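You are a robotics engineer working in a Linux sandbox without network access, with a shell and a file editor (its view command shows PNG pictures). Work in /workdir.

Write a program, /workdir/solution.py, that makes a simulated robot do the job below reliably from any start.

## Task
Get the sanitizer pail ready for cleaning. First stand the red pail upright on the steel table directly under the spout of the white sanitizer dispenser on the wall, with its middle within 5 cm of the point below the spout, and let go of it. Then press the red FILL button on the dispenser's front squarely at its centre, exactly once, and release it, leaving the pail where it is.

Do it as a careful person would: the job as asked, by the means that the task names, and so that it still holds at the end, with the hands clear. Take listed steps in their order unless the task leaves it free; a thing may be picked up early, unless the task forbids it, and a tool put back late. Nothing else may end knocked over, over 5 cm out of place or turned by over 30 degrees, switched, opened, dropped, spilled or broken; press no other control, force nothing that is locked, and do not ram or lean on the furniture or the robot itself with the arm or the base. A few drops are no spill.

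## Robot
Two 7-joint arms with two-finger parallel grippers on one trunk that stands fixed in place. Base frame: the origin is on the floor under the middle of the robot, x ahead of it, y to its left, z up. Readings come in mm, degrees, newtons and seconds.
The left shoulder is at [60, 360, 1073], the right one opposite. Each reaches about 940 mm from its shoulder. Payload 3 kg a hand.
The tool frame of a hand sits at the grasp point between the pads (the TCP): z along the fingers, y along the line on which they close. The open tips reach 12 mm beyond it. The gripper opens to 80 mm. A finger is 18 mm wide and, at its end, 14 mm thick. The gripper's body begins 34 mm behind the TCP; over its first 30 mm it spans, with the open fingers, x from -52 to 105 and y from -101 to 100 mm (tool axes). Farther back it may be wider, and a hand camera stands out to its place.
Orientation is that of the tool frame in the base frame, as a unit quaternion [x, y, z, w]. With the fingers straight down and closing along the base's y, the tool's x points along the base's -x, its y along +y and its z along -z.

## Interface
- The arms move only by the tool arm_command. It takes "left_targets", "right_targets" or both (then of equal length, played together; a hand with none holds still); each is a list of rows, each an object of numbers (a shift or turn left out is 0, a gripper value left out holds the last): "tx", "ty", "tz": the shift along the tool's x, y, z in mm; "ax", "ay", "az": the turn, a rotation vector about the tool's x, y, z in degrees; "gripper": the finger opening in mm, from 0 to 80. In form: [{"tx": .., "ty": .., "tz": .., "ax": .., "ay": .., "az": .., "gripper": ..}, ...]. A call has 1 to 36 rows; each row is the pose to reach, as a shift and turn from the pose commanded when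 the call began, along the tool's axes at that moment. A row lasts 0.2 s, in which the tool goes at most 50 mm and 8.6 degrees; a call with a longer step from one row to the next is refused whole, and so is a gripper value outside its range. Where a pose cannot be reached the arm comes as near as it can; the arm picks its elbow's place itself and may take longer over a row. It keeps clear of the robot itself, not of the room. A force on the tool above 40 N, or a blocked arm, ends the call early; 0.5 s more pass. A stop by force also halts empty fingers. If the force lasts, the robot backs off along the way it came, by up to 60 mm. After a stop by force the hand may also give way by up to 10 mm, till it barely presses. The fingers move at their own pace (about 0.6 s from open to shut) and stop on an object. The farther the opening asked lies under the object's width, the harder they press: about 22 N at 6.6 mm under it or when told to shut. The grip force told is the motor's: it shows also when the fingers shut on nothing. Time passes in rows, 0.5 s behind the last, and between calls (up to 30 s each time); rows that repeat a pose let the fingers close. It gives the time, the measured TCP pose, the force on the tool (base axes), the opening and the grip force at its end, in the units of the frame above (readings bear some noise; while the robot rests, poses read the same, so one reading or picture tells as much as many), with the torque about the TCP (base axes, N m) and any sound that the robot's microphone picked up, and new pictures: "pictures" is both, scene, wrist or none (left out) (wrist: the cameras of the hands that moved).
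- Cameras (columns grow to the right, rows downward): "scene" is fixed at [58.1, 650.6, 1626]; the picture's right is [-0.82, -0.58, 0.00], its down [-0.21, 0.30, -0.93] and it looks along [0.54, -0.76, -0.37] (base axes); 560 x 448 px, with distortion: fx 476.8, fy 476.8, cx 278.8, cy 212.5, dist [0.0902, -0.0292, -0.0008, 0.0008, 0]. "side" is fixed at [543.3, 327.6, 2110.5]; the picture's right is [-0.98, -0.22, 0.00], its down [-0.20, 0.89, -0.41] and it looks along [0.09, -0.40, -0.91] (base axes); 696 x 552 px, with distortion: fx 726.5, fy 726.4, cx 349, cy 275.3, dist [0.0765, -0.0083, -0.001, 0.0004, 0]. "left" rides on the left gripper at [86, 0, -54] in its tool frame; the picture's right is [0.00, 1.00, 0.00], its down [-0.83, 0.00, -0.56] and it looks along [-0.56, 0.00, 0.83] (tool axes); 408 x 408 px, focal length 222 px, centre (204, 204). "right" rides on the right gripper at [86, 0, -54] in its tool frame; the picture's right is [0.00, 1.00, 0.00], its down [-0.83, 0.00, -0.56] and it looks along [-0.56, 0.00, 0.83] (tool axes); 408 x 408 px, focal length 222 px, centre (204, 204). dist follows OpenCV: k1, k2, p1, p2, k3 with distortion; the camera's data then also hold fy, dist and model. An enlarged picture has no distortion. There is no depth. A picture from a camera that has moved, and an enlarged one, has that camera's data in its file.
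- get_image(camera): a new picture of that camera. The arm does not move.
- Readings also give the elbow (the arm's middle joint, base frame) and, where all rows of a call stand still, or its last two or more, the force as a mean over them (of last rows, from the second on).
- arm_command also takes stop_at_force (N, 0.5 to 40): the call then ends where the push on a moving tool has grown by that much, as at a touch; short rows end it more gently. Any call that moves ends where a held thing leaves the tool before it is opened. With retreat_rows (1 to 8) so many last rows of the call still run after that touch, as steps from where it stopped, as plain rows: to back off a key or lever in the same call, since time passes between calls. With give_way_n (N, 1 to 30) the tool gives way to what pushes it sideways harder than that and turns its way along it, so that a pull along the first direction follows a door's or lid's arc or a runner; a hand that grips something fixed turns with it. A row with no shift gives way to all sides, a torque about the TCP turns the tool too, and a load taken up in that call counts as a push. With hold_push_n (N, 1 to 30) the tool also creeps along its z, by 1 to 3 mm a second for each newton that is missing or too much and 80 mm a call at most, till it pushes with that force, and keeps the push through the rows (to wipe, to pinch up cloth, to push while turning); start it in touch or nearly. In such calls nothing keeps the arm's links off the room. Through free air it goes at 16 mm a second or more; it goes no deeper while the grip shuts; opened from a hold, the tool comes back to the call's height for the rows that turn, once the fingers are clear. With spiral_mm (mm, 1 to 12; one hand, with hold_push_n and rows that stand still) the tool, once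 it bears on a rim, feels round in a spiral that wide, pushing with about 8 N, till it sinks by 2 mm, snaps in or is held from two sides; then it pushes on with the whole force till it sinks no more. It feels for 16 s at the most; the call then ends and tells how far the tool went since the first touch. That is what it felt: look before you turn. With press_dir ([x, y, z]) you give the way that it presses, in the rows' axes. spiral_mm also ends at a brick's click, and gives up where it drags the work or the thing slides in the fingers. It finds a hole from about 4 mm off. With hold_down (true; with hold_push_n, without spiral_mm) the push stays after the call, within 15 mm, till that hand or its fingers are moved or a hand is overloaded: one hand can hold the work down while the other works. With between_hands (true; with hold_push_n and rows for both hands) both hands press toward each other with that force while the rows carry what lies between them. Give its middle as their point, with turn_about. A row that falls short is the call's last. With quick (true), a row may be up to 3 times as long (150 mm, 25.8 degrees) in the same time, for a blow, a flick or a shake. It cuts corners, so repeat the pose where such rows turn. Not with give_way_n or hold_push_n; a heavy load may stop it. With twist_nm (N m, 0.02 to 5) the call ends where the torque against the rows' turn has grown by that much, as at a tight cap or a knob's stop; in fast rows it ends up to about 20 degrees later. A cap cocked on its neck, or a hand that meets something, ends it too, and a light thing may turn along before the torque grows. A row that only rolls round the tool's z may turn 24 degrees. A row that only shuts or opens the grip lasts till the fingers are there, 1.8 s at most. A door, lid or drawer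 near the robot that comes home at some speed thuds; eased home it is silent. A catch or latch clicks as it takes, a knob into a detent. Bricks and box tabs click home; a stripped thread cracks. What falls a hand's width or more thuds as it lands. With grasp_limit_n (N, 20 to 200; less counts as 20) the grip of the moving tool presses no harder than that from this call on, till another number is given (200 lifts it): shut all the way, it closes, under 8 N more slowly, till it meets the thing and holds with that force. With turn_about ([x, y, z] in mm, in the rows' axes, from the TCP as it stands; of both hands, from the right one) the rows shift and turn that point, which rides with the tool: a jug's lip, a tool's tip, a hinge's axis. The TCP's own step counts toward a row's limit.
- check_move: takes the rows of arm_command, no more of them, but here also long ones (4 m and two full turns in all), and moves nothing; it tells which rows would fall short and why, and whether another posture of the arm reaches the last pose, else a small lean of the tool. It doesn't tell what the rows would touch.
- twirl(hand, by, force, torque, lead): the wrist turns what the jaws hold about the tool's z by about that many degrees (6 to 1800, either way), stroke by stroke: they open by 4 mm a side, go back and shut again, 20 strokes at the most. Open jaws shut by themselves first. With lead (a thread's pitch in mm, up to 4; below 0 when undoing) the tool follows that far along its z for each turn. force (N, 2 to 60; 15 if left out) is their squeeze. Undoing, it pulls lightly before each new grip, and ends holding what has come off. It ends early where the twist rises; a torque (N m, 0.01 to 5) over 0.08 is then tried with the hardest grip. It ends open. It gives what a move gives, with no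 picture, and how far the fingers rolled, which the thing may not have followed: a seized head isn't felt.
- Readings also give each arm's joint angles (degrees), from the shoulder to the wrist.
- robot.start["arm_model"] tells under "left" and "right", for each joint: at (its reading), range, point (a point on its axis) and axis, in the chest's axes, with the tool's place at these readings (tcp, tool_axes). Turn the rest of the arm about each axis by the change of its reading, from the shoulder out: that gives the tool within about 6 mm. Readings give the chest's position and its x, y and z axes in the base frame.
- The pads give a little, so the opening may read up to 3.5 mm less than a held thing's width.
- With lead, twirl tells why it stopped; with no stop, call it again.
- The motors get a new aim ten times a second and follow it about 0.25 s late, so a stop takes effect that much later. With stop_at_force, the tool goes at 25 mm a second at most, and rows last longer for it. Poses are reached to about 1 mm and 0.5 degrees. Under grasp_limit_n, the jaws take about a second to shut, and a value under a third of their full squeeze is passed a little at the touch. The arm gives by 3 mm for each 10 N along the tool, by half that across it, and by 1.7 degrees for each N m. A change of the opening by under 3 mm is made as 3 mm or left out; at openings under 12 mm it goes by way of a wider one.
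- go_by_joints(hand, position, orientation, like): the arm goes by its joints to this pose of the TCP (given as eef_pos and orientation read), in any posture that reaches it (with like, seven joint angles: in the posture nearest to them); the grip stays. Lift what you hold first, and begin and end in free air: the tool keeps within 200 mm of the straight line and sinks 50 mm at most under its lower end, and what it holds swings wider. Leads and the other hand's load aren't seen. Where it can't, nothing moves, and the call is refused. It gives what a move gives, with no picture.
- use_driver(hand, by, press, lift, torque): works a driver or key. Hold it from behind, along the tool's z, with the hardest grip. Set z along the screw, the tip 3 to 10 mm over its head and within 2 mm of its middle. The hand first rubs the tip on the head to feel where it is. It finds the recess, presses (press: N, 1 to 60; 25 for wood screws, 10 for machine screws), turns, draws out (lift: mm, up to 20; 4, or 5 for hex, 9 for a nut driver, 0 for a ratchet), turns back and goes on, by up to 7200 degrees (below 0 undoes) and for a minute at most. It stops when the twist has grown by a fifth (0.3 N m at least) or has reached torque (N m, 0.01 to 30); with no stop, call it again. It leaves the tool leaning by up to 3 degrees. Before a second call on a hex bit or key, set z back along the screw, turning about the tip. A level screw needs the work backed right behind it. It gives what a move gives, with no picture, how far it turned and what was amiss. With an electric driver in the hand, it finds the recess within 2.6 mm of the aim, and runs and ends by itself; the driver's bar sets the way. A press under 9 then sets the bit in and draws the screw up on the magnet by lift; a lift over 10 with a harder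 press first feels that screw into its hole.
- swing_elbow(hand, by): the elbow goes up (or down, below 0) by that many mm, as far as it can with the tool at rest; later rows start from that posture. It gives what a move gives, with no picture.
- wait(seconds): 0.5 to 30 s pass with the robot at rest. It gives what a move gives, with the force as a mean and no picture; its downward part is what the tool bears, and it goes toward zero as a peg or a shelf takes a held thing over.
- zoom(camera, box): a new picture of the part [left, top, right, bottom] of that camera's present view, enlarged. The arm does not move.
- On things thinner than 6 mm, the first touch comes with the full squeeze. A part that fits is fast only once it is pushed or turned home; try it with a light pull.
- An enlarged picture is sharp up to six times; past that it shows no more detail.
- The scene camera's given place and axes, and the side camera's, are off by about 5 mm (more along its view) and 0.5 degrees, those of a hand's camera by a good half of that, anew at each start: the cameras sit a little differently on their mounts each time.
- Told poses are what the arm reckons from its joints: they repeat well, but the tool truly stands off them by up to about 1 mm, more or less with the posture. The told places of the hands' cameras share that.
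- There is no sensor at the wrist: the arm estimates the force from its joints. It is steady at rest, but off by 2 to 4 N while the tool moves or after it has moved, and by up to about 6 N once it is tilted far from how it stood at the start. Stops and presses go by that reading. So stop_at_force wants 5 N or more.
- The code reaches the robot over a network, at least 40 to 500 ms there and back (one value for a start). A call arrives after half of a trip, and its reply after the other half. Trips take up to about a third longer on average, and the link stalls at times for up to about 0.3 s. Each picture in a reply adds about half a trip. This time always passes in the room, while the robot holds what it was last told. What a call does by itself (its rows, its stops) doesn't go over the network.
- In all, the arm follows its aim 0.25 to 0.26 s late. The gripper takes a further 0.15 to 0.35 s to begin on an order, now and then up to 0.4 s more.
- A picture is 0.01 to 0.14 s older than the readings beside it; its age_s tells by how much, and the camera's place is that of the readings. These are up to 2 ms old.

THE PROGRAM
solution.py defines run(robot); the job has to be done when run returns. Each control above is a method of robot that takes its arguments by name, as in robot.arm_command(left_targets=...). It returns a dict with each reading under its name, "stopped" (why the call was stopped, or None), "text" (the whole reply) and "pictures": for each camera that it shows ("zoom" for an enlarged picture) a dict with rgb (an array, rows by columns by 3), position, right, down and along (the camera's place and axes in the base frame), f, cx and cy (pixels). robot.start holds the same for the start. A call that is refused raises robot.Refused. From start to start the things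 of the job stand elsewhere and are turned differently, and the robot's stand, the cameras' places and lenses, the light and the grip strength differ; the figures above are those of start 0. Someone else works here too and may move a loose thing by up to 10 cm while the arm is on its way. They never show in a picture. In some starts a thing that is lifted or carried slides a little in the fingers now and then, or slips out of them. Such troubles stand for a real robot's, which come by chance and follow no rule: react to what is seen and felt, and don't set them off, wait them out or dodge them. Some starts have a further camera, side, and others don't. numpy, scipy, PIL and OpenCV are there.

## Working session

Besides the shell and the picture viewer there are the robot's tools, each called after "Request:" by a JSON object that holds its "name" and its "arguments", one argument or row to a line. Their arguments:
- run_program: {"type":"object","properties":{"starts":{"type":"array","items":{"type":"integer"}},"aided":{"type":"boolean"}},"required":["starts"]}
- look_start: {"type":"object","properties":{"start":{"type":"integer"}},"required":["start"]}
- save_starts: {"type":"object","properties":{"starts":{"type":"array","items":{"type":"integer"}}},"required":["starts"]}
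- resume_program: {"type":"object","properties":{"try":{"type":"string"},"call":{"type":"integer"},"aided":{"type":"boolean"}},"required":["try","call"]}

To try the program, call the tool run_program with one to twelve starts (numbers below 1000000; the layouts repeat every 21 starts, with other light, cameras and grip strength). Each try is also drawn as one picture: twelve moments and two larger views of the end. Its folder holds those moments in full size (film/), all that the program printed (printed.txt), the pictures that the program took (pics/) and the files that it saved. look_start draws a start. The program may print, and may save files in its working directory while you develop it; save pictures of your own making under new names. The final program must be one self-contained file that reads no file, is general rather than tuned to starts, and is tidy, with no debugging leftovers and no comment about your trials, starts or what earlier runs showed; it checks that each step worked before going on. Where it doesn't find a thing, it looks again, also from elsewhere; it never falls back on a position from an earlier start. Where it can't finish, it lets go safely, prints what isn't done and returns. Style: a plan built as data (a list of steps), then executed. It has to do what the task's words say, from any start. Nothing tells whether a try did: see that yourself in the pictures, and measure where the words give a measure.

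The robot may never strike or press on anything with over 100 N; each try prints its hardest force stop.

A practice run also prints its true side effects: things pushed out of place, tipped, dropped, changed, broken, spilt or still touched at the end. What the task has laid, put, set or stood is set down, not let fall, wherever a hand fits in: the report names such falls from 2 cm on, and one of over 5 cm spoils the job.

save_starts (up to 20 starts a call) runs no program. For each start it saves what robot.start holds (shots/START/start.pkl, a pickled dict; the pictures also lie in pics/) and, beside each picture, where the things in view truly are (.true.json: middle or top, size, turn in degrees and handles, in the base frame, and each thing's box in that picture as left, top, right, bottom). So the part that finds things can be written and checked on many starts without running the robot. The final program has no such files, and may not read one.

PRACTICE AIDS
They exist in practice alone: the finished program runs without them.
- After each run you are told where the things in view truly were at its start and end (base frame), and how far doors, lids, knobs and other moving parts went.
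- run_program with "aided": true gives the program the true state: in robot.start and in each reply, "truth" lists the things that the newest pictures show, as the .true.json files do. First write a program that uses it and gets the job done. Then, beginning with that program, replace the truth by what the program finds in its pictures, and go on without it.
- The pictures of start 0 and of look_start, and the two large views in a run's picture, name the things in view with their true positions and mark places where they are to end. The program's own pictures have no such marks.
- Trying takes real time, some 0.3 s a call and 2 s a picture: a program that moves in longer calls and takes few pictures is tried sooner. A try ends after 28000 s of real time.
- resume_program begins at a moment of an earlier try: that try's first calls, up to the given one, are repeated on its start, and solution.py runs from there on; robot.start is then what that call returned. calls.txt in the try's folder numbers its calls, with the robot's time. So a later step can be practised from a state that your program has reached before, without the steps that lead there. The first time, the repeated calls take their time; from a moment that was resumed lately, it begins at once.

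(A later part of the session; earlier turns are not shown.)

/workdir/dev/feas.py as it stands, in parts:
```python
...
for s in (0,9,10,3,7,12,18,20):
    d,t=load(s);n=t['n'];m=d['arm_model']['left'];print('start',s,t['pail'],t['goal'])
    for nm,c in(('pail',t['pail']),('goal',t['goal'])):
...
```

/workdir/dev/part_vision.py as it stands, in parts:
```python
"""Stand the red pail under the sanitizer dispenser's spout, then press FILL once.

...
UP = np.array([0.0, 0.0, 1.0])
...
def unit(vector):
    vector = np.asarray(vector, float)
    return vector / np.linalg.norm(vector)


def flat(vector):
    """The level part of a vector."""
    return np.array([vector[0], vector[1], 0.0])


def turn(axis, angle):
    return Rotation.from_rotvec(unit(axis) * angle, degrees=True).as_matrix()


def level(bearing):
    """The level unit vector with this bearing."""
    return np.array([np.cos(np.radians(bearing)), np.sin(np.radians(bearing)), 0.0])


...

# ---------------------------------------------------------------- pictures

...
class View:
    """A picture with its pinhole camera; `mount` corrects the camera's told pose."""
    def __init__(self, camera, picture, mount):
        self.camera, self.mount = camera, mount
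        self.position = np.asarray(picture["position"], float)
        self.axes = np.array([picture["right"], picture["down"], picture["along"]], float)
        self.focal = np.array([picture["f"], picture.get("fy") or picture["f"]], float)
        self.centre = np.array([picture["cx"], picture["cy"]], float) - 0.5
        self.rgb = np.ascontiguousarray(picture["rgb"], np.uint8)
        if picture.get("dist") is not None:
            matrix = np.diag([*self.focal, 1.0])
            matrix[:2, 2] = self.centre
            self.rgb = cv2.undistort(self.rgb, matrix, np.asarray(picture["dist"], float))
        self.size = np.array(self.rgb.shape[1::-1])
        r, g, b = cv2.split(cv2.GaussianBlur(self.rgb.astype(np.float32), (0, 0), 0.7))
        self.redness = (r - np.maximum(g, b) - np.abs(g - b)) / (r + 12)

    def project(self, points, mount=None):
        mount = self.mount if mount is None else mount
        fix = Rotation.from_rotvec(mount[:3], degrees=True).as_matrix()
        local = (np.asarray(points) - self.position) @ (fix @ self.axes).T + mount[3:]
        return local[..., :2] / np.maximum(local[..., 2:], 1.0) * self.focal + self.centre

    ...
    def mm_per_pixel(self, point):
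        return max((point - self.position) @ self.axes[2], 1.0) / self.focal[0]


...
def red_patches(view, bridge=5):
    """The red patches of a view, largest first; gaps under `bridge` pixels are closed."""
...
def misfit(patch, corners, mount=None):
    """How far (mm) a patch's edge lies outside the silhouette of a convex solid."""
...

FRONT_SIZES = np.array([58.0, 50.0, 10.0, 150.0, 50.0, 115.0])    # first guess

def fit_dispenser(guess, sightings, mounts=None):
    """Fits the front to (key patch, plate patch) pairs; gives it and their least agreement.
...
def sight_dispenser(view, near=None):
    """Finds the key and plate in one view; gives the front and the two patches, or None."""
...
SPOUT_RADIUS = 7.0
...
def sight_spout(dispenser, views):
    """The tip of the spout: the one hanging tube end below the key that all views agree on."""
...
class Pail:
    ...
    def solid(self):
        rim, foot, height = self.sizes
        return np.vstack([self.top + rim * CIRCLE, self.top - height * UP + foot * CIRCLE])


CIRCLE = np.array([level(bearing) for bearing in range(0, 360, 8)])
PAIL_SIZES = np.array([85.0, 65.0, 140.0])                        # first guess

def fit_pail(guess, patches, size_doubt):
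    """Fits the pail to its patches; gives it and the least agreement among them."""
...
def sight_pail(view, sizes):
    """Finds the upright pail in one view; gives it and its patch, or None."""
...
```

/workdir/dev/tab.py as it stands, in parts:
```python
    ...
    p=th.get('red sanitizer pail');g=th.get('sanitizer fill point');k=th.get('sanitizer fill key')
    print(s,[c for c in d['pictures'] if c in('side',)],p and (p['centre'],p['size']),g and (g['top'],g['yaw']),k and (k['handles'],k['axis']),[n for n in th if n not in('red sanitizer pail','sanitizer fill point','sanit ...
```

```bash
cd /workdir/dev; sed -i 's/FRONT_SIZES = np.array(\[58.0, 50.0, 10.0, 150.0, 50.0, 115.0\])/FRONT_SIZES = np.array([59.0, 49.0, 8.0, 149.0, 49.0, 115.0])/; s/PAIL_SIZES = np.array(\[85.0, 65.0, 140.0\])/PAIL_SIZES = np.array([85.0, 70.0, 140.0])/' part_vision.py
cat > part_motion.py <<'E'


# ---------------------------------------------------------------- the robot

CAMERA_AT = np.array([86.0, 0.0, -54.0])     # a hand camera in its tool frame
CAMERA_AXES = np.array([[0.0, -0.8265, -0.5629], [1.0, 0.0, 0.0], [0.0, -0.5629, 0.8265]])
TIP = 12.0                                   # the fingertips reach this far beyond the TCP
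HAND_BOXES = np.array([                      # fingers, body, fittings and wrist, in the tool frame
    [[-10, -40, -34], [10, 40, TIP]],
    [[-26, -104, -105], [26, 104, -34]],
    [[-75, -30, -110], [105, 30, -34]],
    [[-55, -55, -290], [55, 55, -105]]])
MAX_ROWS = 36


class Setback(Exception):
    """A step did not come off."""


@dataclass
class Pose:
    position: np.ndarray
    axes: np.ndarray     # the tool's x, y and z as columns

    def shifted(self, shift):
        return Pose(self.position + shift, self.axes)

    def backed(self, distance):
        return self.shifted(-distance * self.axes[:, 2])

    def offset_to(self, other):
        """The shift and turn to another pose, along this pose's axes."""
        rotation = Rotation.from_matrix(self.axes.T @ other.axes).as_rotvec(degrees=True)
        return np.append(self.axes.T @ (other.position - self.position), rotation)

    def way_to(self, other, mm, degrees):
        """Poses on the straight way to another pose, in steps no longer than those given."""
        offset = self.offset_to(other)
        count = int(np.ceil(max(np.linalg.norm(offset[:3]) / mm,
                                np.linalg.norm(offset[3:]) / degrees, 1)))
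        return [Pose(self.position + self.axes @ part[:3],
                     self.axes @ Rotation.from_rotvec(part[3:], degrees=True).as_matrix())
                for part in np.outer(np.arange(1, count + 1) / count, offset)]


def way_through(poses, mm, degrees):
    return [pose for a, b in zip(poses, poses[1:]) for pose in a.way_to(b, mm, degrees)]


def looking(eye, target):
    """The tool pose that puts its camera at `eye`, facing `target`."""
    along = unit(target - eye)
    right = unit(np.cross(UP, along))
    axes = np.column_stack([right, np.cross(along, right), along]) @ CAMERA_AXES.T
    return Pose(eye - axes @ CAMERA_AT, axes)


def clearance(poses, points):
    """The least distance between the hand at these poses and the points."""
    local = np.array([(points - pose.position) @ pose.axes for pose in poses])[:, :, None]
    beyond = np.maximum(HAND_BOXES[:, 0] - local, local - HAND_BOXES[:, 1])
    return float(np.linalg.norm(np.maximum(beyond, 0), axis=-1).min())


class Rig:
    """The robot with its newest readings, moved by poses in the base frame."""

    def __init__(self, robot):
        self.robot = robot
        self.readings = dict(robot.start)
        self.frames = dict(robot.start["pictures"])
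        self.mounts = {camera: np.zeros(6) for camera in self.frames}
        self.fixed_cameras = [camera for camera in self.frames if camera not in ("left", "right")]
        self.clicks = 0

    def note(self, reply):
        self.readings.update(reply)
        self.clicks += sum(line.count("click") for line in reply["text"].splitlines()
                           if line.startswith("heard"))
        return reply

    def pose(self, hand):
        return Pose(np.array(self.readings[f"{hand}_eef_pos"], float),
                    Rotation.from_quat(self.readings[f"{hand}_orientation"]).as_matrix())

    def opening(self, hand):
        return self.readings[f"{hand}_width"]

    def shoulder(self, hand):
        return np.add(self.readings["chest position"],
                      self.readings["arm_model"][hand]["point"][0])

    def nearer_hand(self, point):
        return min(("left", "right"), key=lambda hand: np.linalg.norm(point - self.shoulder(hand)))

    def stretch(self, hand, pose):
        """The distance from shoulder to wrist joint that a tool pose takes."""
        wrist = pose.axes.T @ (pose.backed(207).position - self.shoulder(hand))
        return float(np.hypot(wrist[2], np.hypot(*wrist[:2]) - 88))

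    def rows(self, hand, poses, **extra):
        here = self.pose(hand)
        return {f"{hand}_targets": [
            dict(zip(("tx", "ty", "tz", "ax", "ay", "az"), here.offset_to(pose).tolist()), **extra)
            for pose in poses]}

    def reaches(self, hand, poses):
        """Whether the arm can go straight through these poses from where it is."""
        try:
            reply = self.robot.check_move(**self.rows(hand, poses))
        except self.robot.Refused:
            return False
        DEBUG('check', hand, reply["text"][:300])
        return "every row is in reach" in reply["text"]

    def follow(self, hand, poses, mm=35.0, degrees=7.0, gripper=None, **options):
        """Goes straight through the poses; gives the reason if it was stopped, else None."""
        way = way_through([self.pose(hand), *poses], mm, degrees)
        way.append(way[-1])
        extra = {} if gripper is None else {"gripper": gripper}
        for first in range(0, len(way), MAX_ROWS):
            rows = self.rows(hand, way[first:first + MAX_ROWS], **extra)
            stopped = self.note(self.robot.arm_command(**rows, **options))["stopped"]
            DEBUG('move', hand, self.readings['clock'], self.readings[f'{hand}_eef_pos'], 'err', (self.pose(hand).position - poses[-1].position).round(1), 'F', self.readings[f'{hand}_ft_force'], 'w', self.opening(hand), 'q', self.readings[f'{hand}_joint angles'], stopped)
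            if stopped:
                return stopped
        return None

    def move(self, hand, *poses, **options):
        """Goes straight through the poses, and makes sure that the hand has arrived."""
        stopped = self.follow(hand, poses, **options)
        if stopped:
            raise Setback(stopped)
        offset = self.pose(hand).offset_to(poses[-1])
        if np.linalg.norm(offset[:3]) > 6 or np.linalg.norm(offset[3:]) > 3:
            raise Setback(f"the {hand} hand fell short of its aim")

    def move_to_any(self, hand, poses, **options):
        """Goes to the first of the poses that is in reach; tells whether there was one."""
        for pose in poses:
            if self.reaches(hand, [pose]):
                self.move(hand, pose, **options)
                return True
        return False

    def set_fingers(self, hand, opening):
        rows = {f"{hand}_targets": [{"gripper": opening}] * 4}
        self.note(self.robot.arm_command(**rows))
        DEBUG('fingers', self.opening(hand))

    def view(self, camera, picture):
        return View(camera, picture, self.mounts[camera])

    def look(self, camera):
        return self.view(camera, self.robot.get_image(camera=camera)["pictures"][camera])

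    def look_closely(self, camera, point, radius):
        """An enlarged view of what lies within `radius` of a point; the whole one if need be."""
        frame = dict(self.frames[camera])
        if camera not in self.fixed_cameras:
            pose = self.pose(camera)
            frame["position"] = pose.position + pose.axes @ CAMERA_AT
            frame["right"], frame["down"], frame["along"] = (pose.axes @ CAMERA_AXES).T
        whole = self.view(camera, frame)
        middle, half = whole.project(point), radius / whole.mm_per_pixel(point)
        low, high = np.maximum(middle - half, 0), np.minimum(middle + half, whole.size)
        if np.any(high - low < half):
            return self.look(camera)
        reply = self.robot.zoom(camera=camera, box=[int(value) for value in (*low, *high)])
        return self.view(camera, reply["pictures"]["zoom"])


# ---------------------------------------------------------------- gripping and pressing

GRIP_TILT = 30.0         # the hand leans back so far, to pass in front of the spout
GRIP_DEPTH = 12.0        # of the TCP under the rim
GRIP_OPENING = 44.0
APPROACH = 60.0          # the straight last stretch of the fingers on to the rim
LIFT = 18.0              # there is little headroom under the spout
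WELL_PLACED = 15.0       # the pail is set anew if its middle is farther from under the spout
PLACED = 40.0            # the same, once that has been tried; the task allows 50
STAND_OFF = 150.0        # in front of the key
KEY_GAP = 10.0           # between fingertips and key when the stroke begins


@dataclass
class Grip:
    """A pinch of the pail's wall, on the left (side 1) or right (-1) as seen along a heading."""
    side: int
    pick: float          # heading when the pail is taken up
    place: float         # and when it is set down

    def on(self, pail, heading):
        ahead, left = level(heading), level(heading + 90)
        axes = (turn(ahead, -self.side * pail.taper) @ turn(left, -GRIP_TILT)
                @ np.column_stack([-ahead, left, -UP]))
        return Pose(pail.top + self.side * (pail.sizes[0] - 3.0) * left - GRIP_DEPTH * UP, axes)

    def carrying(self, pail, spout, count=6):
        """Poses that take the lifted pail in a straight line to under the spout."""
        return [self.on(replace(pail, top=pail.top + share * flat(spout - pail.top) + LIFT * UP),
                        self.pick + share * (self.place - self.pick))
                for share in np.linspace(0, 1, count)]

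    def route(self, pail, spout):
        """All poses of the hand from its last look at the pail to its look at the result."""
        placed = replace(pail, top=pail.top + flat(spout - pail.top))
        taken, left = self.on(pail, self.pick), self.on(placed, self.place)
        return [overlooking(pail, self.pick), taken.backed(APPROACH), taken,
                *self.carrying(pail, spout),
                left, left.backed(APPROACH), overlooking(placed, self.place)]


def overlooking(pail, heading):
    """A pose from which the hand's camera sees the whole pail from near by."""
    return looking(pail.middle - 220 * level(heading) + 260 * UP, pail.middle)


def pressing_poses(dispenser, shoulder):
    """Poses with the fingertips on the key's centre, the squarest first."""
    inward = dispenser.inward
    square = np.column_stack([-UP, np.cross(inward, -UP), inward])
    hinge = np.cross(inward, dispenser.key - shoulder)
    sense = np.sign(shoulder[1])
    for lean, roll in itertools.product((0, 4, 8, 12), (20, 45, 0, 70)):
        axes = turn(hinge, lean) @ turn(inward, sense * roll) @ square
        yield Pose(dispenser.key, axes).backed(TIP)


# ---------------------------------------------------------------- the steps

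class Job:
    """What is known so far, and the steps of the plan."""

    def __init__(self, robot):
        self.rig = Rig(robot)
        self.hand = self.watcher = None
        self.dispenser = self.spout = self.pail = self.grip = self.on_key = None
        self.sightings = []
        self.holding = False
        self.placings = 0
        self.way_out = []        # poses that take the hand away from the pail or the key

    def aim(self, hand, target):
        """Points a hand's camera at a target from a lookout in front of its shoulder."""
        shoulder = self.rig.shoulder(hand)
        eyes = [shoulder + [ahead, -np.sign(shoulder[1]) * inward, rise]
                for ahead, inward, rise in ((200, 100, 400), (260, 100, 440), (160, 30, 450))]
        return self.rig.move_to_any(hand, [looking(eye, target) for eye in eyes], gripper=80)

    def obstacles(self):
        """Points on the spout and on the dispenser's front."""
        front = self.dispenser
        bend, root = self.spout + 50 * UP, front.key + 50 * front.inward - 120 * UP
        face = [front.key + across * front.leftward + rise * UP
                for across in range(-210, 211, 35) for rise in (-130, -90, -30)]
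        return np.vstack([np.linspace(self.spout, bend, 6), np.linspace(bend, root, 10), face])

    def off_target(self, pail):
        return float(np.linalg.norm(flat(pail.top - self.spout)))

    def pail_is_placed(self):
        return self.off_target(self.pail) < (WELL_PLACED if self.placings < 2 else PLACED)

    def find_dispenser(self):
        rig = self.rig
        hints = [sight_dispenser(rig.view(camera, rig.frames[camera]))
                 for camera in rig.fixed_cameras]
        targets = [hint[0].key for hint in hints if hint]
        targets += [800 * level(bearing) + 1350 * UP for bearing in (10, 45, -10, -45, 75, -75)]
        for target in targets:
            hand = rig.nearer_hand(target)
            if self.aim(hand, target) and (seen := sight_dispenser(rig.look(hand))):
                self.dispenser = seen[0]
                self.hand = rig.nearer_hand(self.dispenser.key)
                self.watcher = "right" if self.hand == "left" else "left"
                DEBUG('rough', self.dispenser)
                return
        raise Setback("the dispenser is nowhere to be seen")

    def survey_dispenser(self):
        rig, front = self.rig, self.dispenser
        middle = front.key - 40 * front.inward - 45 * UP
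        outward = -np.sign(rig.shoulder(self.hand)[1])
        views, self.sightings = [], []

        def look_from_here(camera):
            views.append(rig.look_closely(camera, middle, 240))
            if seen := sight_dispenser(views[-1], near=front):
                self.sightings.append(seen[1])

        if self.aim(self.watcher, middle):
            look_from_here(self.watcher)
        for slant, rise in ((30, 110), (0, 110), (45, 60), (15, 170), (-15, 110)):
            back = -level(front.bearing + outward * slant)
            poses = [looking(middle + distance * back + (rise + more) * UP, middle)
                     for distance, more in ((390, 0), (360, 50), (440, 50))]
            if rig.move_to_any(self.hand, poses, gripper=80):
                look_from_here(self.hand)
            if len(views) >= 3 and len(self.sightings) >= 2:
                self.dispenser, share = fit_dispenser(front, self.sightings, rig.mounts)
                self.spout = sight_spout(self.dispenser, views)
                DEBUG('RESULT survey', self.dispenser.key.round(1), round(self.dispenser.bearing, 1), self.dispenser.sizes.round(1), len(self.sightings), share, 'spout', self.spout)
                if share >= 0.5 and self.spout is not None:
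                    return
        raise Setback("the key and the spout could not be made out")

    def grips(self, pail):
        """The grips that clear the dispenser and are in reach, the easiest first."""
        def strain(grip):
            placed = replace(pail, top=pail.top + flat(self.spout - pail.top))
            poses = grip.on(pail, grip.pick), grip.on(placed, grip.place)
            stretches = np.array([self.rig.stretch(self.hand, pose) for pose in poses])
            cramped = np.maximum(400 - stretches, 0) + np.maximum(stretches - 600, 0)
            return (np.sum((cramped / 50) ** 2) + ((grip.pick - grip.place) / 45) ** 2
                    + ((grip.place - facing) / 30) ** 2
                    + 0.5 * (grip.side != np.sign(self.rig.shoulder(self.hand)[1])))

        facing, obstacles = self.dispenser.bearing, self.obstacles()
        options = [Grip(side, facing + pick, facing + place) for side, pick, place
                   in itertools.product((1, -1), range(-90, 91, 15), range(-45, 46, 15))]
        for grip in sorted(options, key=strain)[:90]:
            route = grip.route(pail, self.spout)
            way = way_through([self.rig.pose(self.hand), *route], 15, 5)
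            if clearance(way, obstacles) > SPOUT_RADIUS + 5 and self.rig.reaches(self.hand, route):
                DEBUG('RESULT grip', grip.side, round(grip.pick - facing), round(grip.place - facing), round(strain(grip), 2), round(clearance(way, obstacles), 1))
                yield grip

    def choose_grip(self):
        self.grip = next(self.grips(self.pail), None)
        if self.grip is None:
            raise Setback("no grip on the pail is in reach")

    def spot_pail(self, cameras):
        """The pail as the first of the cameras that sees it has it, or None."""
        sizes = self.pail.sizes if self.pail else PAIL_SIZES
        for camera in cameras:
            seen = sight_pail(self.rig.look(camera), sizes)
            if seen and seen[0].top[2] < self.spout[2]:
                return seen
        return None

    def measure_pail(self):
        """Measures the pail with the working hand's camera and, if it agrees, the watcher's."""
        seen = self.spot_pail([self.hand])
        if not seen:
            raise Setback("the pail is not seen standing upright")
        self.pail, patch = seen
        also = sight_pail(self.rig.look_closely(self.watcher, self.pail.middle, 160),
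                          self.pail.sizes)
        DEBUG('single', self.pail.top.round(1), also and also[0].top.round(1))
        if also:
            pail, share = fit_pail(self.pail, [patch, also[1]], 2.0)
            if share >= 0.5 and np.linalg.norm(pail.top - self.pail.top) < 15:
                self.pail = pail
            DEBUG('RESULT pail', self.pail.top.round(1), self.pail.sizes.round(1), share)

    def find_pail(self):
        rig, front = self.rig, self.dispenser
        table = self.spout - 120 * front.inward - 180 * UP
        self.aim(self.watcher, table)
        seen = self.spot_pail([self.watcher, *rig.fixed_cameras])
        for across in (0, 300, -300):
            if not seen and self.aim(self.hand, table + across * front.leftward):
                seen = self.spot_pail([self.hand])
        if not seen:
            raise Setback("the pail is not seen standing upright")
        self.pail = seen[0]
        self.choose_grip()
        rig.move(self.hand, overlooking(self.pail, self.grip.pick), gripper=GRIP_OPENING)
        self.measure_pail()

    def grip_pail(self):
        rig = self.rig
        self.choose_grip()
        over, above, taken = self.grip.route(self.pail, self.spout)[:3]
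        rig.move(self.hand, over, above, gripper=GRIP_OPENING)
        self.way_out = [above, over]
        patches = red_patches(rig.look(self.hand), bridge=3)
        DEBUG('RESULT still', patches and np.percentile(np.abs(misfit(patches[0], self.pail.solid())), [50, 70, 90]).round(1))
        if not patches or np.percentile(np.abs(misfit(patches[0], self.pail.solid())), 70) > 6:
            raise Setback("the pail is no longer where it was seen")
        rig.move(self.hand, taken, mm=5, stop_at_force=7)
        rig.set_fingers(self.hand, 0)
        self.holding = True
        self.check_hold()

    def check_hold(self):
        if not 1.5 < self.rig.opening(self.hand) < 12:
            raise Setback("the pail's wall is not between the fingers")

    def carry_pail(self):
        lifted, *way = self.grip.carrying(self.pail, self.spout)
        self.rig.move(self.hand, lifted, mm=5)
        self.check_hold()
        self.rig.move(self.hand, *way, mm=15, degrees=3)
        self.check_hold()

    def let_go(self):
        """Lowers what the hand holds till the table bears it, and opens the fingers."""
        rig = self.rig
        floor = self.pail.top[2] - GRIP_DEPTH - 3
        for _ in range(3):
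            here = rig.pose(self.hand)
            drop = here.position[2] - floor
            if drop < 4 or rig.opening(self.hand) < 1.5:
                break
            stopped = rig.follow(self.hand, [here.shifted(-drop * UP)], mm=2, stop_at_force=6)
            if not stopped or here.position[2] - rig.pose(self.hand).position[2] < 1.5:
                break
        rig.set_fingers(self.hand, GRIP_OPENING)
        self.holding = False
        self.way_out = [rig.pose(self.hand).backed(APPROACH)]

    def withdraw(self):
        """Lets go safely and takes the hand away from the pail or the key."""
        if self.holding:
            self.let_go()
        for pose in self.way_out:
            self.rig.follow(self.hand, [pose], mm=15, degrees=5)
        self.way_out = []

    def check_placing(self):
        self.placings += 1
        self.rig.move(self.hand, self.grip.route(self.pail, self.spout)[-1])
        self.measure_pail()
        if not self.pail_is_placed():
            raise Setback(f"the pail stands {self.off_target(self.pail):.0f} mm off")

    def choose_pressing_pose(self):
        inward = self.dispenser.inward
        for pose in pressing_poses(self.dispenser, self.rig.shoulder(self.hand)):
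            stroke = [pose.shifted(-STAND_OFF * inward), pose.shifted(KEY_GAP * inward)]
            if self.rig.stretch(self.hand, stroke[1]) < 712 and self.rig.reaches(self.hand, stroke):
                self.on_key = pose
                DEBUG('RESULT press lean', np.degrees(np.arccos(min(1, pose.axes[:, 2] @ inward))).round(1), round(self.rig.stretch(self.hand, stroke[1])))
                return
        raise Setback("the key is out of reach")

    def line_up_with_key(self):
        rig = self.rig
        self.choose_pressing_pose()
        stand_off = self.on_key.shifted(-STAND_OFF * self.dispenser.inward)
        rig.move(self.hand, stand_off, gripper=0)
        if seen := sight_dispenser(rig.look(self.hand), near=self.dispenser):
            self.dispenser, _ = fit_dispenser(self.dispenser, [*self.sightings, seen[1]], rig.mounts)
            self.on_key = Pose(self.dispenser.key, self.on_key.axes).backed(TIP)
        DEBUG('RESULT key', bool(seen), self.dispenser.key.round(1))
        self.way_out = [stand_off]
        rig.move(self.hand, self.on_key.shifted(-30 * self.dispenser.inward), mm=20)
        rig.move(self.hand, self.on_key.shifted(-KEY_GAP * self.dispenser.inward),
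                 mm=3, stop_at_force=6)

    def check_pail_stayed(self):
        """Looks from afar whether the pail still stands under the spout."""
        for camera in (self.watcher, *self.rig.fixed_cameras):
            view = self.rig.look_closely(camera, self.pail.middle, 220)
            if seen := sight_pail(view, self.pail.sizes):
                ray = seen[0].top - view.position
                top = view.position + ray * (self.pail.top[2] - view.position[2]) / ray[2]
                DEBUG('RESULT stayed', camera, top.round(1))
                if np.linalg.norm(top - self.pail.top) < 25:
                    return
        raise Setback("the pail is not seen where it was set down")

    def press_key(self):
        """One slow stroke to the key's stop and back; a firmer one only if it did not click."""
        rig, inward = self.rig, self.dispenser.inward
        for force, depth in ((12, 10), (28, 17)):
            stroke = np.linspace(-KEY_GAP, depth, MAX_ROWS - 2)[1:]
            way = [self.on_key.shifted(distance * inward)
                   for distance in (*stroke, depth - 8, depth - 16, depth - 24)]
            clicks = rig.clicks
            reply = rig.note(rig.robot.arm_command(**rig.rows(self.hand, way),
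                                                   stop_at_force=force, retreat_rows=3))
            DEBUG('RESULT stroke', [l for l in reply['text'].splitlines() if not l.startswith(('left', 'right', 'chest'))], ((rig.pose(self.hand).position - self.on_key.position) @ inward).round(1))
            if rig.clicks > clicks:
                return
            rig.move(self.hand, self.on_key.shifted(-KEY_GAP * inward), mm=3)
        raise Setback("the key did not click")

    def await_filling(self):
        self.rig.note(self.rig.robot.wait(seconds=4))


# ---------------------------------------------------------------- the plan

@dataclass
class Step:
    name: str
    action: object
    resume_at: str = None    # the step to go back to after a setback
    tries: int = 3
    needless: object = None  # tells when the step can be left out


PLAN = [
    Step("find the dispenser", Job.find_dispenser, tries=2),
    Step("measure the key and the spout", Job.survey_dispenser, "find the dispenser"),
    Step("find the pail", Job.find_pail, tries=5),
    Step("grip the pail's rim", Job.grip_pail, "find the pail", 6, Job.pail_is_placed),
    Step("carry the pail under the spout", Job.carry_pail, "find the pail", 6, Job.pail_is_placed),
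    Step("set the pail down and let go", Job.withdraw, "find the pail", 3, Job.pail_is_placed),
    Step("check the pail's place", Job.check_placing, "find the pail", 5, Job.pail_is_placed),
    Step("line up with the FILL key", Job.line_up_with_key),
    Step("check that the pail has stayed", Job.check_pail_stayed, "find the pail"),
    Step("press FILL once", Job.press_key, tries=1),
    Step("take the hand away", Job.withdraw),
    Step("let the pail fill", Job.await_filling),
    Step("check the pail at the end", Job.check_pail_stayed, tries=2),
]


def run(robot):
    job = Job(robot)
    names = [step.name for step in PLAN]
    setbacks = dict.fromkeys(names, 0)
    index = 0
    while index < len(PLAN):
        step = PLAN[index]
        try:
            if not (step.needless and step.needless(job)):
                step.action(job)
            index += 1
        except (Setback, robot.Refused) as trouble:
            print(f"{step.name}: {trouble}")
            job.withdraw()
            setbacks[step.name] += 1
            if setbacks[step.name] >= step.tries:
                print("Not done: " + "; ".join(names[index:]))
                return
            index = names.index(step.resume_at or step.name)
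    print(f"Done: the pail stands {job.off_target(job.pail):.0f} mm from the point under "
          "the spout, and FILL was pressed once.")
E
cat > build.sh <<'E'
#!/bin/bash
cd /workdir/dev
sed -i "s/^    print('spout'/    DEBUG('RESULT spout'/" part_vision.py
if [ "$1" = final ]; then cat part_vision.py part_motion.py | grep -v '^ *DEBUG(' > ../solution.py
else (cat part_vision.py part_motion.py; printf '\n\ndef DEBUG(*a):\n    print("  #", *a)\n') > ../solution.py; fi
python3 -c "import sys; sys.dont_write_bytecode=True; sys.path.insert(0,'/workdir'); import solution"
E
chmod +x build.sh; ./build.sh
```

```text
(no output)
```

Request:
{"name": "run_program", "arguments": {
  "starts": [0,3,9,10]
}}

```text
start 0: the program ran to its end; ended at 61 s after 42 calls; force stops 0; side effects: none; picture: runs/004_start0/film.png
truly, at the start (base frame, mm): red sanitizer pail middle [562.0, -1.0, 970.0], turned 176.0 degrees; sanitizer fill point top [778.0, 6.0, 900.0], turned 92.0 degrees; sanitizer fill key middle [863.0, 8.0, 1360.0], slid to -0.0 (shut 0.0, open 4.0)
truly, at the end (base frame, mm): red sanitizer pail middle [769.0, 5.0, 970.0], turned 167.0 degrees; sanitizer fill point top [778.0, 6.0, 900.0], turned 92.0 degrees; sanitizer fill key middle [863.0, 8.0, 1360.0], slid to -0.0 (shut 0.0, open 4.0); sanitizer concentrate pack middle [919.0, 158.0, 1345.0], turned -88.0 degrees
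truly, parts that move: sanitizer fill key slides from 0 (shut) to 4 (open) mm: -0 at the start, -0 to -0 on the way, -0 at the end
h
  # RESULT grip 1 0 0 0.0 21.2
  # move left 13.8 [434.4, -1.2, 1183.4] err [-0.2 -0.1 -0.3] F [-1.5, 1.3, 0.9] w 43.9 q [33.1, -10.5, 11.4, 114.7, -2.5, 71.3, 46.9] None
  # single [ 5.6270e+02 -8.0000e-01  1.0419e+03] [ 561.1    1.6 1040.8]
  # RESULT pail [ 5.590e+02 -8.000e-01  1.045e+03] [ 83.6  69.5 139.8] 0.6666666666666666
  # check left every row is in reach
  # RESULT grip 1 0 0 0.0 18.2
  # move left 16.4 [526.6, 83.6, 1084.8] err [ 0.3 -0.5  0.2] F [-0.2, -0.5, -0.2] w 43.9 q [27.2, -11.8, 4.1, 139.4, -24.3, 26.1, 54.2] None
  # RESULT still [1.3 1.6 1.9]
  # move left 19.7 [556.1, 80.4, 1032.7] err [-0.4  0.6 -0.3] F [-0.5, -1.2, 0.3] w 43.9 q [24.2, -2.4, 4.5, 136.9, -32.4, 19.4, 60.3] None
  # fingers 3.1
  # move left 23.6 [556.7, 80.2, 1050.3] err [ 0.2  0.4 -0.7] F [0.3, -0.8, -2.9] w 3.1 q [24.6, -4.0, 4.6, 136.1, -29.5, 21.8, 57.5] None
  # move left 27.4 [773.7, 85.9, 1050.3] err [ 0.2 -1.1 -0.7] F [0.0, -0.4, -0.5] w 3.1 q [17.9, 26.8, 4.0, 94.7, -16.7, 29.6, 36.8] None
  # move left 30.4 [773.8, 85.8, 1033.1] err [ 0.1 -0.1  3.1] F [-1.3, -0.5, 4.1] w 3.1 q [18.1, 28.0, 3.6, 95.5, -17.2, 27.5, 37.4] None
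  # fingers 43.9
  # move left 34.7 [743.4, 90.5, 1082.4] err [-0.2  0.  -2.3] F [1.0, -1.4, 0.0] w 43.9 q [18.1, 19.6, 4.4, 100.8, -16.2, 30.6, 37.0] None
  # move left 36.5 [646.9, 1.4, 1191.0] err [-0.4 -1.   0.7] F [-0.6, 0.2, 0.6] w 43.9 q [24.3, 22.2, 10.7, 72.2, -7.6, 81.5, 36.4] None
  # single [ 766.8    5.7 1044.1] [ 763.6    5.2 1045.5]
  # RESULT pail [ 765.9    5.9 1044.2] [ 83.8  69.2 139.9] 0.9
  # check left every row is in reach
  # RESULT press lean 0.0 693
  # move left 40.4 [694.7, 4.6, 1361.8] err [ 0.6  0.7 -0.3] F [-1.1, 0.7, -0.8] w 0.0 q [31.9, 6.1, 1.5, 94.5, -104.6, 36.7, 88.0] None
  # RESULT key True [ 857.4    9.9 1360.9]
  # move left 42.8 [816.2, 9.2, 1360.5] err [ 0.8  0.7 -0.4] F [-1.2, 0.9, -1.0] w 0.0 q [26.1, 28.0, 0.5, 65.6, -96.7, 28.8, 77.3] None
  # move left 45.1 [835.0, 9.3, 1360.7] err [-0.4  0.1 -0.2] F [-1.1, 0.0, -0.1] w 0.0 q [24.7, 32.7, 1.2, 59.0, -93.7, 27.4, 73.4] None
  # RESULT stayed right [ 763.4    5.8 1044.2]
  # RESULT stroke ['clock: 53.5', 'a touch in row 33; it went on from row 34', 'heard: click'] -18.0
  # move left 56.2 [693.9, 3.0, 1362.5] err [-0.2 -0.9  0.4] F [-0.5, 0.6, -1.1] w 0.0 q [32.3, 6.2, 1.3, 94.3, -104.3, 36.9, 87.9] None
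  # RESULT stayed right [ 763.5    5.9 1044.2]
Done: the pail stands 10 mm from the point under the spout, and FILL was pressed once.

start 3: the program ran to its end; ended at 66 s after 42 calls; force stops 0; side effects: none; picture: runs/004_start3/film.png
truly, at the start (base frame, mm): red sanitizer pail middle [316.0, 422.0, 970.0], turned 80.0 degrees; sanitizer fill point top [503.0, 559.0, 900.0], turned 135.0 degrees; sanitizer fill key middle [564.0, 619.0, 1360.0], slid to -0.0 (shut 0.0, open 4.0); chemical wall unit light button middle [691.0, 280.0, 1606.0], slid to -0.0 (shut 0.0, open 2.0)
truly, at the end (base frame, mm): red sanitizer pail middle [509.0, 562.0, 970.0], turned 30.0 degrees; sanitizer fill point top [503.0, 559.0, 900.0], turned 135.0 degrees; sanitizer fill key middle [564.0, 619.0, 1360.0], slid to -0.0 (shut 0.0, open 4.0); sanitizer concentrate pack middle [502.0, 767.0, 1345.0], turned -45.0 degrees; chemical wall unit light button middle [691.0, 280.0, 1606.0], slid to -0.0 (shut 0.0, open 2.0)
truly, parts that move: sanitizer fill key slides from 0 (shut) to 4 (open) mm: -0 at the start, -0 to -0 on the way, -0 at the end; chemical wall unit light button slides from 0 (shut) to 2 (open) mm: -0 at the start, -0 to -0 on the way, -0 at the end
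[ 316.8  426.4 1040.6] [ 316.9  425.6 1039.8]
  # RESULT pail [ 316.9  426.4 1040.2] [ 84.9  70.3 140.5] 0.8333333333333334
  # check left every row is in reach
  # RESULT grip -1 75 30 3.55 12.5
  # move left 20.3 [408.5, 444.1, 1080.3] err [1.1 0.4 0.4] F [-0.1, -0.9, 0.1] w 43.9 q [-47.8, -31.3, 41.9, 141.3, -6.8, 77.7, 107.3] None
  # RESULT still [2.  2.4 2.8]
  # move left 24.0 [387.3, 467.0, 1028.1] err [-0.6 -0.1 -0.1] F [-0.1, -1.3, 0.7] w 43.9 q [-48.4, -30.6, 41.1, 149.7, -8.2, 68.6, 108.0] None
  # fingers 3.1
  # move left 28.5 [387.8, 467.4, 1046.1] err [-0.1  0.3 -0.1] F [-2.2, -1.3, -4.0] w 3.1 q [-47.9, -32.1, 40.0, 148.2, -7.9, 71.1, 106.6] None
  # move left 33.0 [584.3, 536.9, 1045.8] err [ 0.4  0.7 -0.4] F [-0.4, -2.8, -2.5] w 3.1 q [-55.4, -0.8, 43.4, 126.8, -37.8, 50.8, 85.3] None
  # move left 36.1 [584.3, 537.0, 1028.3] err [0.  0.1 3.1] F [-1.2, 0.1, -1.2] w 3.1 q [-55.0, 1.2, 43.2, 127.5, -40.9, 49.9, 88.1] stopped in row 12 (left hand): the force on the tool changed by as much as was asked; the commanded pose now lies on the row's line, as far along as the tool got
  # fingers 44.2
  # move left 40.2 [581.7, 505.9, 1079.7] err [ 0.  -0.6 -0.2] F [-0.6, 0.6, -1.7] w 44.2 q [-52.4, -5.7, 43.6, 126.0, -32.1, 55.0, 82.8] None
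  # move left 42.0 [470.9, 433.4, 1185.8] err [-0.3  0.1  0.6] F [-1.1, 0.8, -0.8] w 44.2 q [-39.2, -31.1, 25.3, 130.2, 8.1, 74.9, 56.0] None
  # single [ 511.5  563.2 1041. ] [ 510.7  565.9 1040.8]
  # RESULT pail [ 510.5  562.1 1042.5] [ 84.3  70.1 140.4] 0.8
  # check left every row is in reach
  # RESULT press lean 0.0 412
  # move left 46.3 [449.6, 501.2, 1361.4] err [ 1.4 -0.  -0.2] F [-0.5, -2.3, -0.5] w 0.0 q [-65.4, -63.6, 28.2, 155.5, -39.1, -9.8, 43.4] None
  # RESULT key True [ 563.3  616.  1361. ]
  # move left 48.8 [533.7, 587.1, 1360.9] err [ 0.1  0.8 -0.1] F [-1.1, 1.3, -1.8] w 0.0 q [-92.5, -49.1, 45.8, 141.4, -31.1, -23.3, 43.0] None
  # move left 51.0 [547.2, 599.3, 1361.4] err [-0.5 -1.1  0.4] F [0.2, -2.9, -1.6] w 0.0 q [-96.8, -47.9, 49.2, 138.7, -29.6, -23.6, 42.3] None
  # RESULT stayed right [ 509.1  561.9 1042.5]
  # RESULT stroke ['clock: 58.5', 'a touch in row 28; it went on from row 34', 'heard: click'] -21.0
  # move left 61.1 [448.6, 501.0, 1361.9] err [ 0.4 -0.2  0.3] F [-0.3, -2.1, -1.9] w 0.0 q [-65.0, -63.7, 28.7, 156.2, -34.9, -10.2, 40.4] None
  # RESULT stayed right [ 509.   561.8 1042.5]
Done: the pail stands 7 mm from the point under the spout, and FILL was pressed once.

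start 9: the program ran to its end; ended at 62 s after 45 calls; force stops 0; side effects: none; picture: runs/004_start9/film.png
truly, at the start (base frame, mm): red sanitizer pail middle [409.0, -23.0, 970.0], turned 17.0 degrees; sanitizer fill point top [644.0, -63.0, 900.0], turned 96.0 degrees; sanitizer fill key middle [729.0, -54.0, 1360.0], slid to -0.0 (shut 0.0, open 4.0)
truly, at the end (base frame, mm): red sanitizer pail middle [649.0, -62.0, 970.0], turned 21.0 degrees; sanitizer fill point top [644.0, -63.0, 900.0], turned 96.0 degrees; sanitizer fill key middle [729.0, -54.0, 1360.0], slid to -0.0 (shut 0.0, open 4.0); sanitizer concentrate pack middle [773.0, 100.0, 1345.0], turned -84.0 degrees
truly, parts that move: sanitizer fill key slides from 0 (shut) to 4 (open) mm: -0 at the start, -0 to -0 on the way, -0 at the end
 36.8] None
  # single [ 411.9  -23.1 1037.6] [ 410.8  -24.6 1038.5]
  # RESULT pail [ 410.3  -23.5 1039.5] [ 84.5  69.7 139.9] 0.8
  # check right every row is in reach
  # RESULT grip 1 0 0 0.5 18.2
  # move right 20.6 [372.3, 59.4, 1079.6] err [ 0.6 -0.6  0.4] F [0.1, 0.8, 0.4] w 43.9 q [1.9, -18.3, 55.2, 134.8, -17.5, 42.5, 61.7] None
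  # RESULT still [1.  1.2 1.4]
  # move right 24.2 [402.3, 58.2, 1027.3] err [ 0.2  0.6 -0.2] F [0.2, 0.9, 0.4] w 43.9 q [-8.8, -7.8, 63.5, 134.8, -33.3, 37.3, 72.9] None
  # fingers 2.9
  # move right 27.8 [402.4, 57.7, 1045.1] err [ 0.3  0.1 -0.4] F [-1.3, 0.5, -1.0] w 2.6 q [-6.1, -10.6, 60.6, 134.3, -27.7, 38.3, 68.0] None
  # move right 32.6 [636.3, 18.2, 1044.7] err [-0.4 -0.8 -0.8] F [0.9, 1.7, -0.4] w 2.6 q [-8.5, 24.7, 50.4, 105.5, -56.5, 47.0, 64.1] None
  # move right 34.0 [636.2, 18.5, 1044.5] err [-0.1  0.3 20. ] F [0.5, 2.1, 0.0] w 2.6 q [-8.4, 24.7, 50.2, 105.5, -56.5, 46.9, 64.2] stopped in row 4 (right hand): the force on the tool changed by as much as was asked; the commanded pose now lies on the row's line, as far along as the tool got
  # fingers 44.2
  # move right 37.4 [606.3, 21.2, 1095.9] err [ 0.5  0.3 -0.3] F [-0.1, 1.3, 0.9] w 44.2 q [-11.9, 16.2, 54.8, 108.1, -47.6, 48.6, 60.0] None
  # move right 39.2 [516.5, -74.6, 1185.8] err [-0.3  0.5  1. ] F [0.0, 0.0, -0.6] w 44.2 q [-24.3, -13.5, 52.1, 112.0, 8.9, 70.9, 19.3] None
  # single [ 651.3  -61.6 1038.7] [ 650.3  -63.7 1040.6]
  # RESULT pail [ 648.7  -62.1 1041.6] [ 83.8  69.1 139.8] 0.7333333333333333
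  # check right every row is in reach
  # RESULT press lean 0.0 563
  # move right 43.1 [566.5, -69.3, 1360.9] err [ 1.1  0.9 -0.1] F [-0.3, 1.7, 1.8] w 0.0 q [-46.3, -46.1, 61.5, 133.2, -1.2, -16.5, 20.1] None
  # RESULT key True [ 726.7  -53.2 1361.2]
  # move right 45.4 [684.3, -58.6, 1361.1] err [-0.6 -1.  -0.1] F [-0.4, 1.3, 2.5] w 0.0 q [-76.3, -40.1, 83.3, 112.8, -1.8, -18.1, 21.7] None
  # move right 47.6 [704.8, -54.9, 1361.6] err [0.  0.6 0.4] F [-1.0, 0.7, 1.1] w 0.0 q [-81.6, -40.1, 87.3, 108.3, -2.1, -16.3, 22.2] None
  # RESULT stayed left [ 650.1  -63.  1041.6]
  # RESULT stroke ['clock: 54.8', 'a touch in row 27; it went on from row 34', 'heard: click'] -21.3
  # move right 57.4 [564.6, -68.9, 1361.9] err [-0.8  1.3  0.9] F [-0.4, 0.3, 0.4] w 0.0 q [-46.1, -46.3, 61.7, 133.4, 0.3, -16.8, 19.4] None
  # RESULT stayed left [ 650.   -63.1 1041.6]
Done: the pail stands 4 mm from the point under the spout, and FILL was pressed once.

start 10: the program ran to its end; ended at 48 s after 63 calls; force stops 0; side effects: none; picture: runs/004_start10/film.png
truly, at the start (base frame, mm): red sanitizer pail middle [640.0, 66.0, 970.0], turned -19.0 degrees; sanitizer fill point top [810.0, 1.0, 900.0], turned 91.0 degrees; sanitizer fill key middle [895.0, 2.0, 1360.0], slid to -0.0 (shut 0.0, open 4.0)
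truly, at the end (base frame, mm): red sanitizer pail middle [640.0, 66.0, 970.0], turned -19.0 degrees; sanitizer fill point top [810.0, 1.0, 900.0], turned 91.0 degrees; sanitizer fill key middle [895.0, 2.0, 1360.0], slid to -0.0 (shut 0.0, open 4.0); sanitizer concentrate pack middle [954.0, 151.0, 1345.0], turned -89.0 degrees; chemical wall unit light button middle [749.0, -330.0, 1606.0], slid to -0.0 (shut 0.0, open 2.0)
truly, parts that move: sanitizer fill key slides from 0 (shut) to 4 (open) mm: -0 at the start, -0 to -0 on the way, -0 at the end; chemical wall unit light button slides from 0 (shut) to 2 (open) mm: -0 at the start, -0 to -0 on the way, -0 at the end
.5 -0.1] F [0.9, 0.6, -0.4] w 80.0 q [28.8, -49.7, -0.8, 113.2, -3.6, 74.5, 4.0] None
  # check left every row is in reach
  # move left 39.4 [597.6, 138.8, 1437.8] err [-0.7 -0.4  0.1] F [-2.4, -1.4, 1.9] w 80.0 q [69.3, -16.3, -39.0, 92.7, -11.1, 60.1, 1.1] None
  # check left every row is in reach
  # move left 41.5 [563.5, -6.8, 1436.9] err [ 0.2 -0.3 -0.8] F [-1.9, -1.7, 0.1] w 80.0 q [66.6, 1.8, -23.4, 74.9, -27.5, 74.7, 45.4] None
  # RESULT spout 0.129 0.116 [ -82    0 -216]
  # RESULT survey [ 892.6    3.7 1359.2] 0.6 [ 58.7  49.4   5.8 149.3  48.9 115.6] 3 1.0 spout None
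  # check left every row is in reach
  # move left 44.3 [641.4, 202.1, 1399.4] err [ 0.5  0.1 -0.5] F [-4.8, -0.5, 1.5] w 80.0 q [79.7, -23.3, -55.8, 100.1, -1.0, 49.2, -24.7] None
  # RESULT spout 0.117 0.113 [  40    2 -152]
  # RESULT survey [ 892.8    2.9 1359.2] 0.7 [ 58.6  49.5   5.6 149.3  48.9 115.6] 4 1.0 spout None
  # check left every row is in reach
  # move left 46.9 [571.9, 68.1, 1483.7] err [-0.3 -0.3 -0.2] F [-3.2, -1.2, 2.3] w 80.0 q [70.1, 1.3, -37.8, 65.8, -9.7, 82.5, 17.5] None
  # RESULT spout 0.125 0.123 [  40    2 -150]
  # RESULT survey [ 892.8    2.7 1359.3] 0.6 [ 58.7  49.4   5.6 149.3  48.9 115.6] 5 1.0 spout None
  # check left left hand would fall short: row 1 (row 1: the arm is stretched; short by 10.0 mm and 2.0 degrees; no clear posture reaches the last pose from here; it does with the tool turned by [-22.0, -7.0, -19.0] degrees about the base axes)
  # check left left hand would fall short: row 1 (row 1: the arm is stretched; short by 76.0 mm and 16.0 degrees; no clear posture reaches the last pose from here; it does with the tool turned by [-11.0, -26.0, -11.0] degrees about the base axes)
  # check left left hand would fall short: row 1 (row 1: the arm is stretched; short by 57.0 mm and 11.0 degrees; no clear posture reaches the last pose from here; it does with the tool turned by [-23.0, -7.0, -17.0] degrees about the base axes)
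  # RESULT spout 0.125 0.123 [  40    2 -150]
  # RESULT survey [ 892.8    2.7 1359.3] 0.6 [ 58.7  49.4   5.6 149.3  48.9 115.6] 5 1.0 spout None
measure the key and the spout: the key and the spout could not be made out
Not done: measure the key and the spout; find the pail; grip the pail's rim; carry the pail under the spout; set the pail down and let go; check the pail's place; line up with the FILL key; check that the pail has stayed; press FILL once; take the hand away; let the pail fill; check the pail at the end
```

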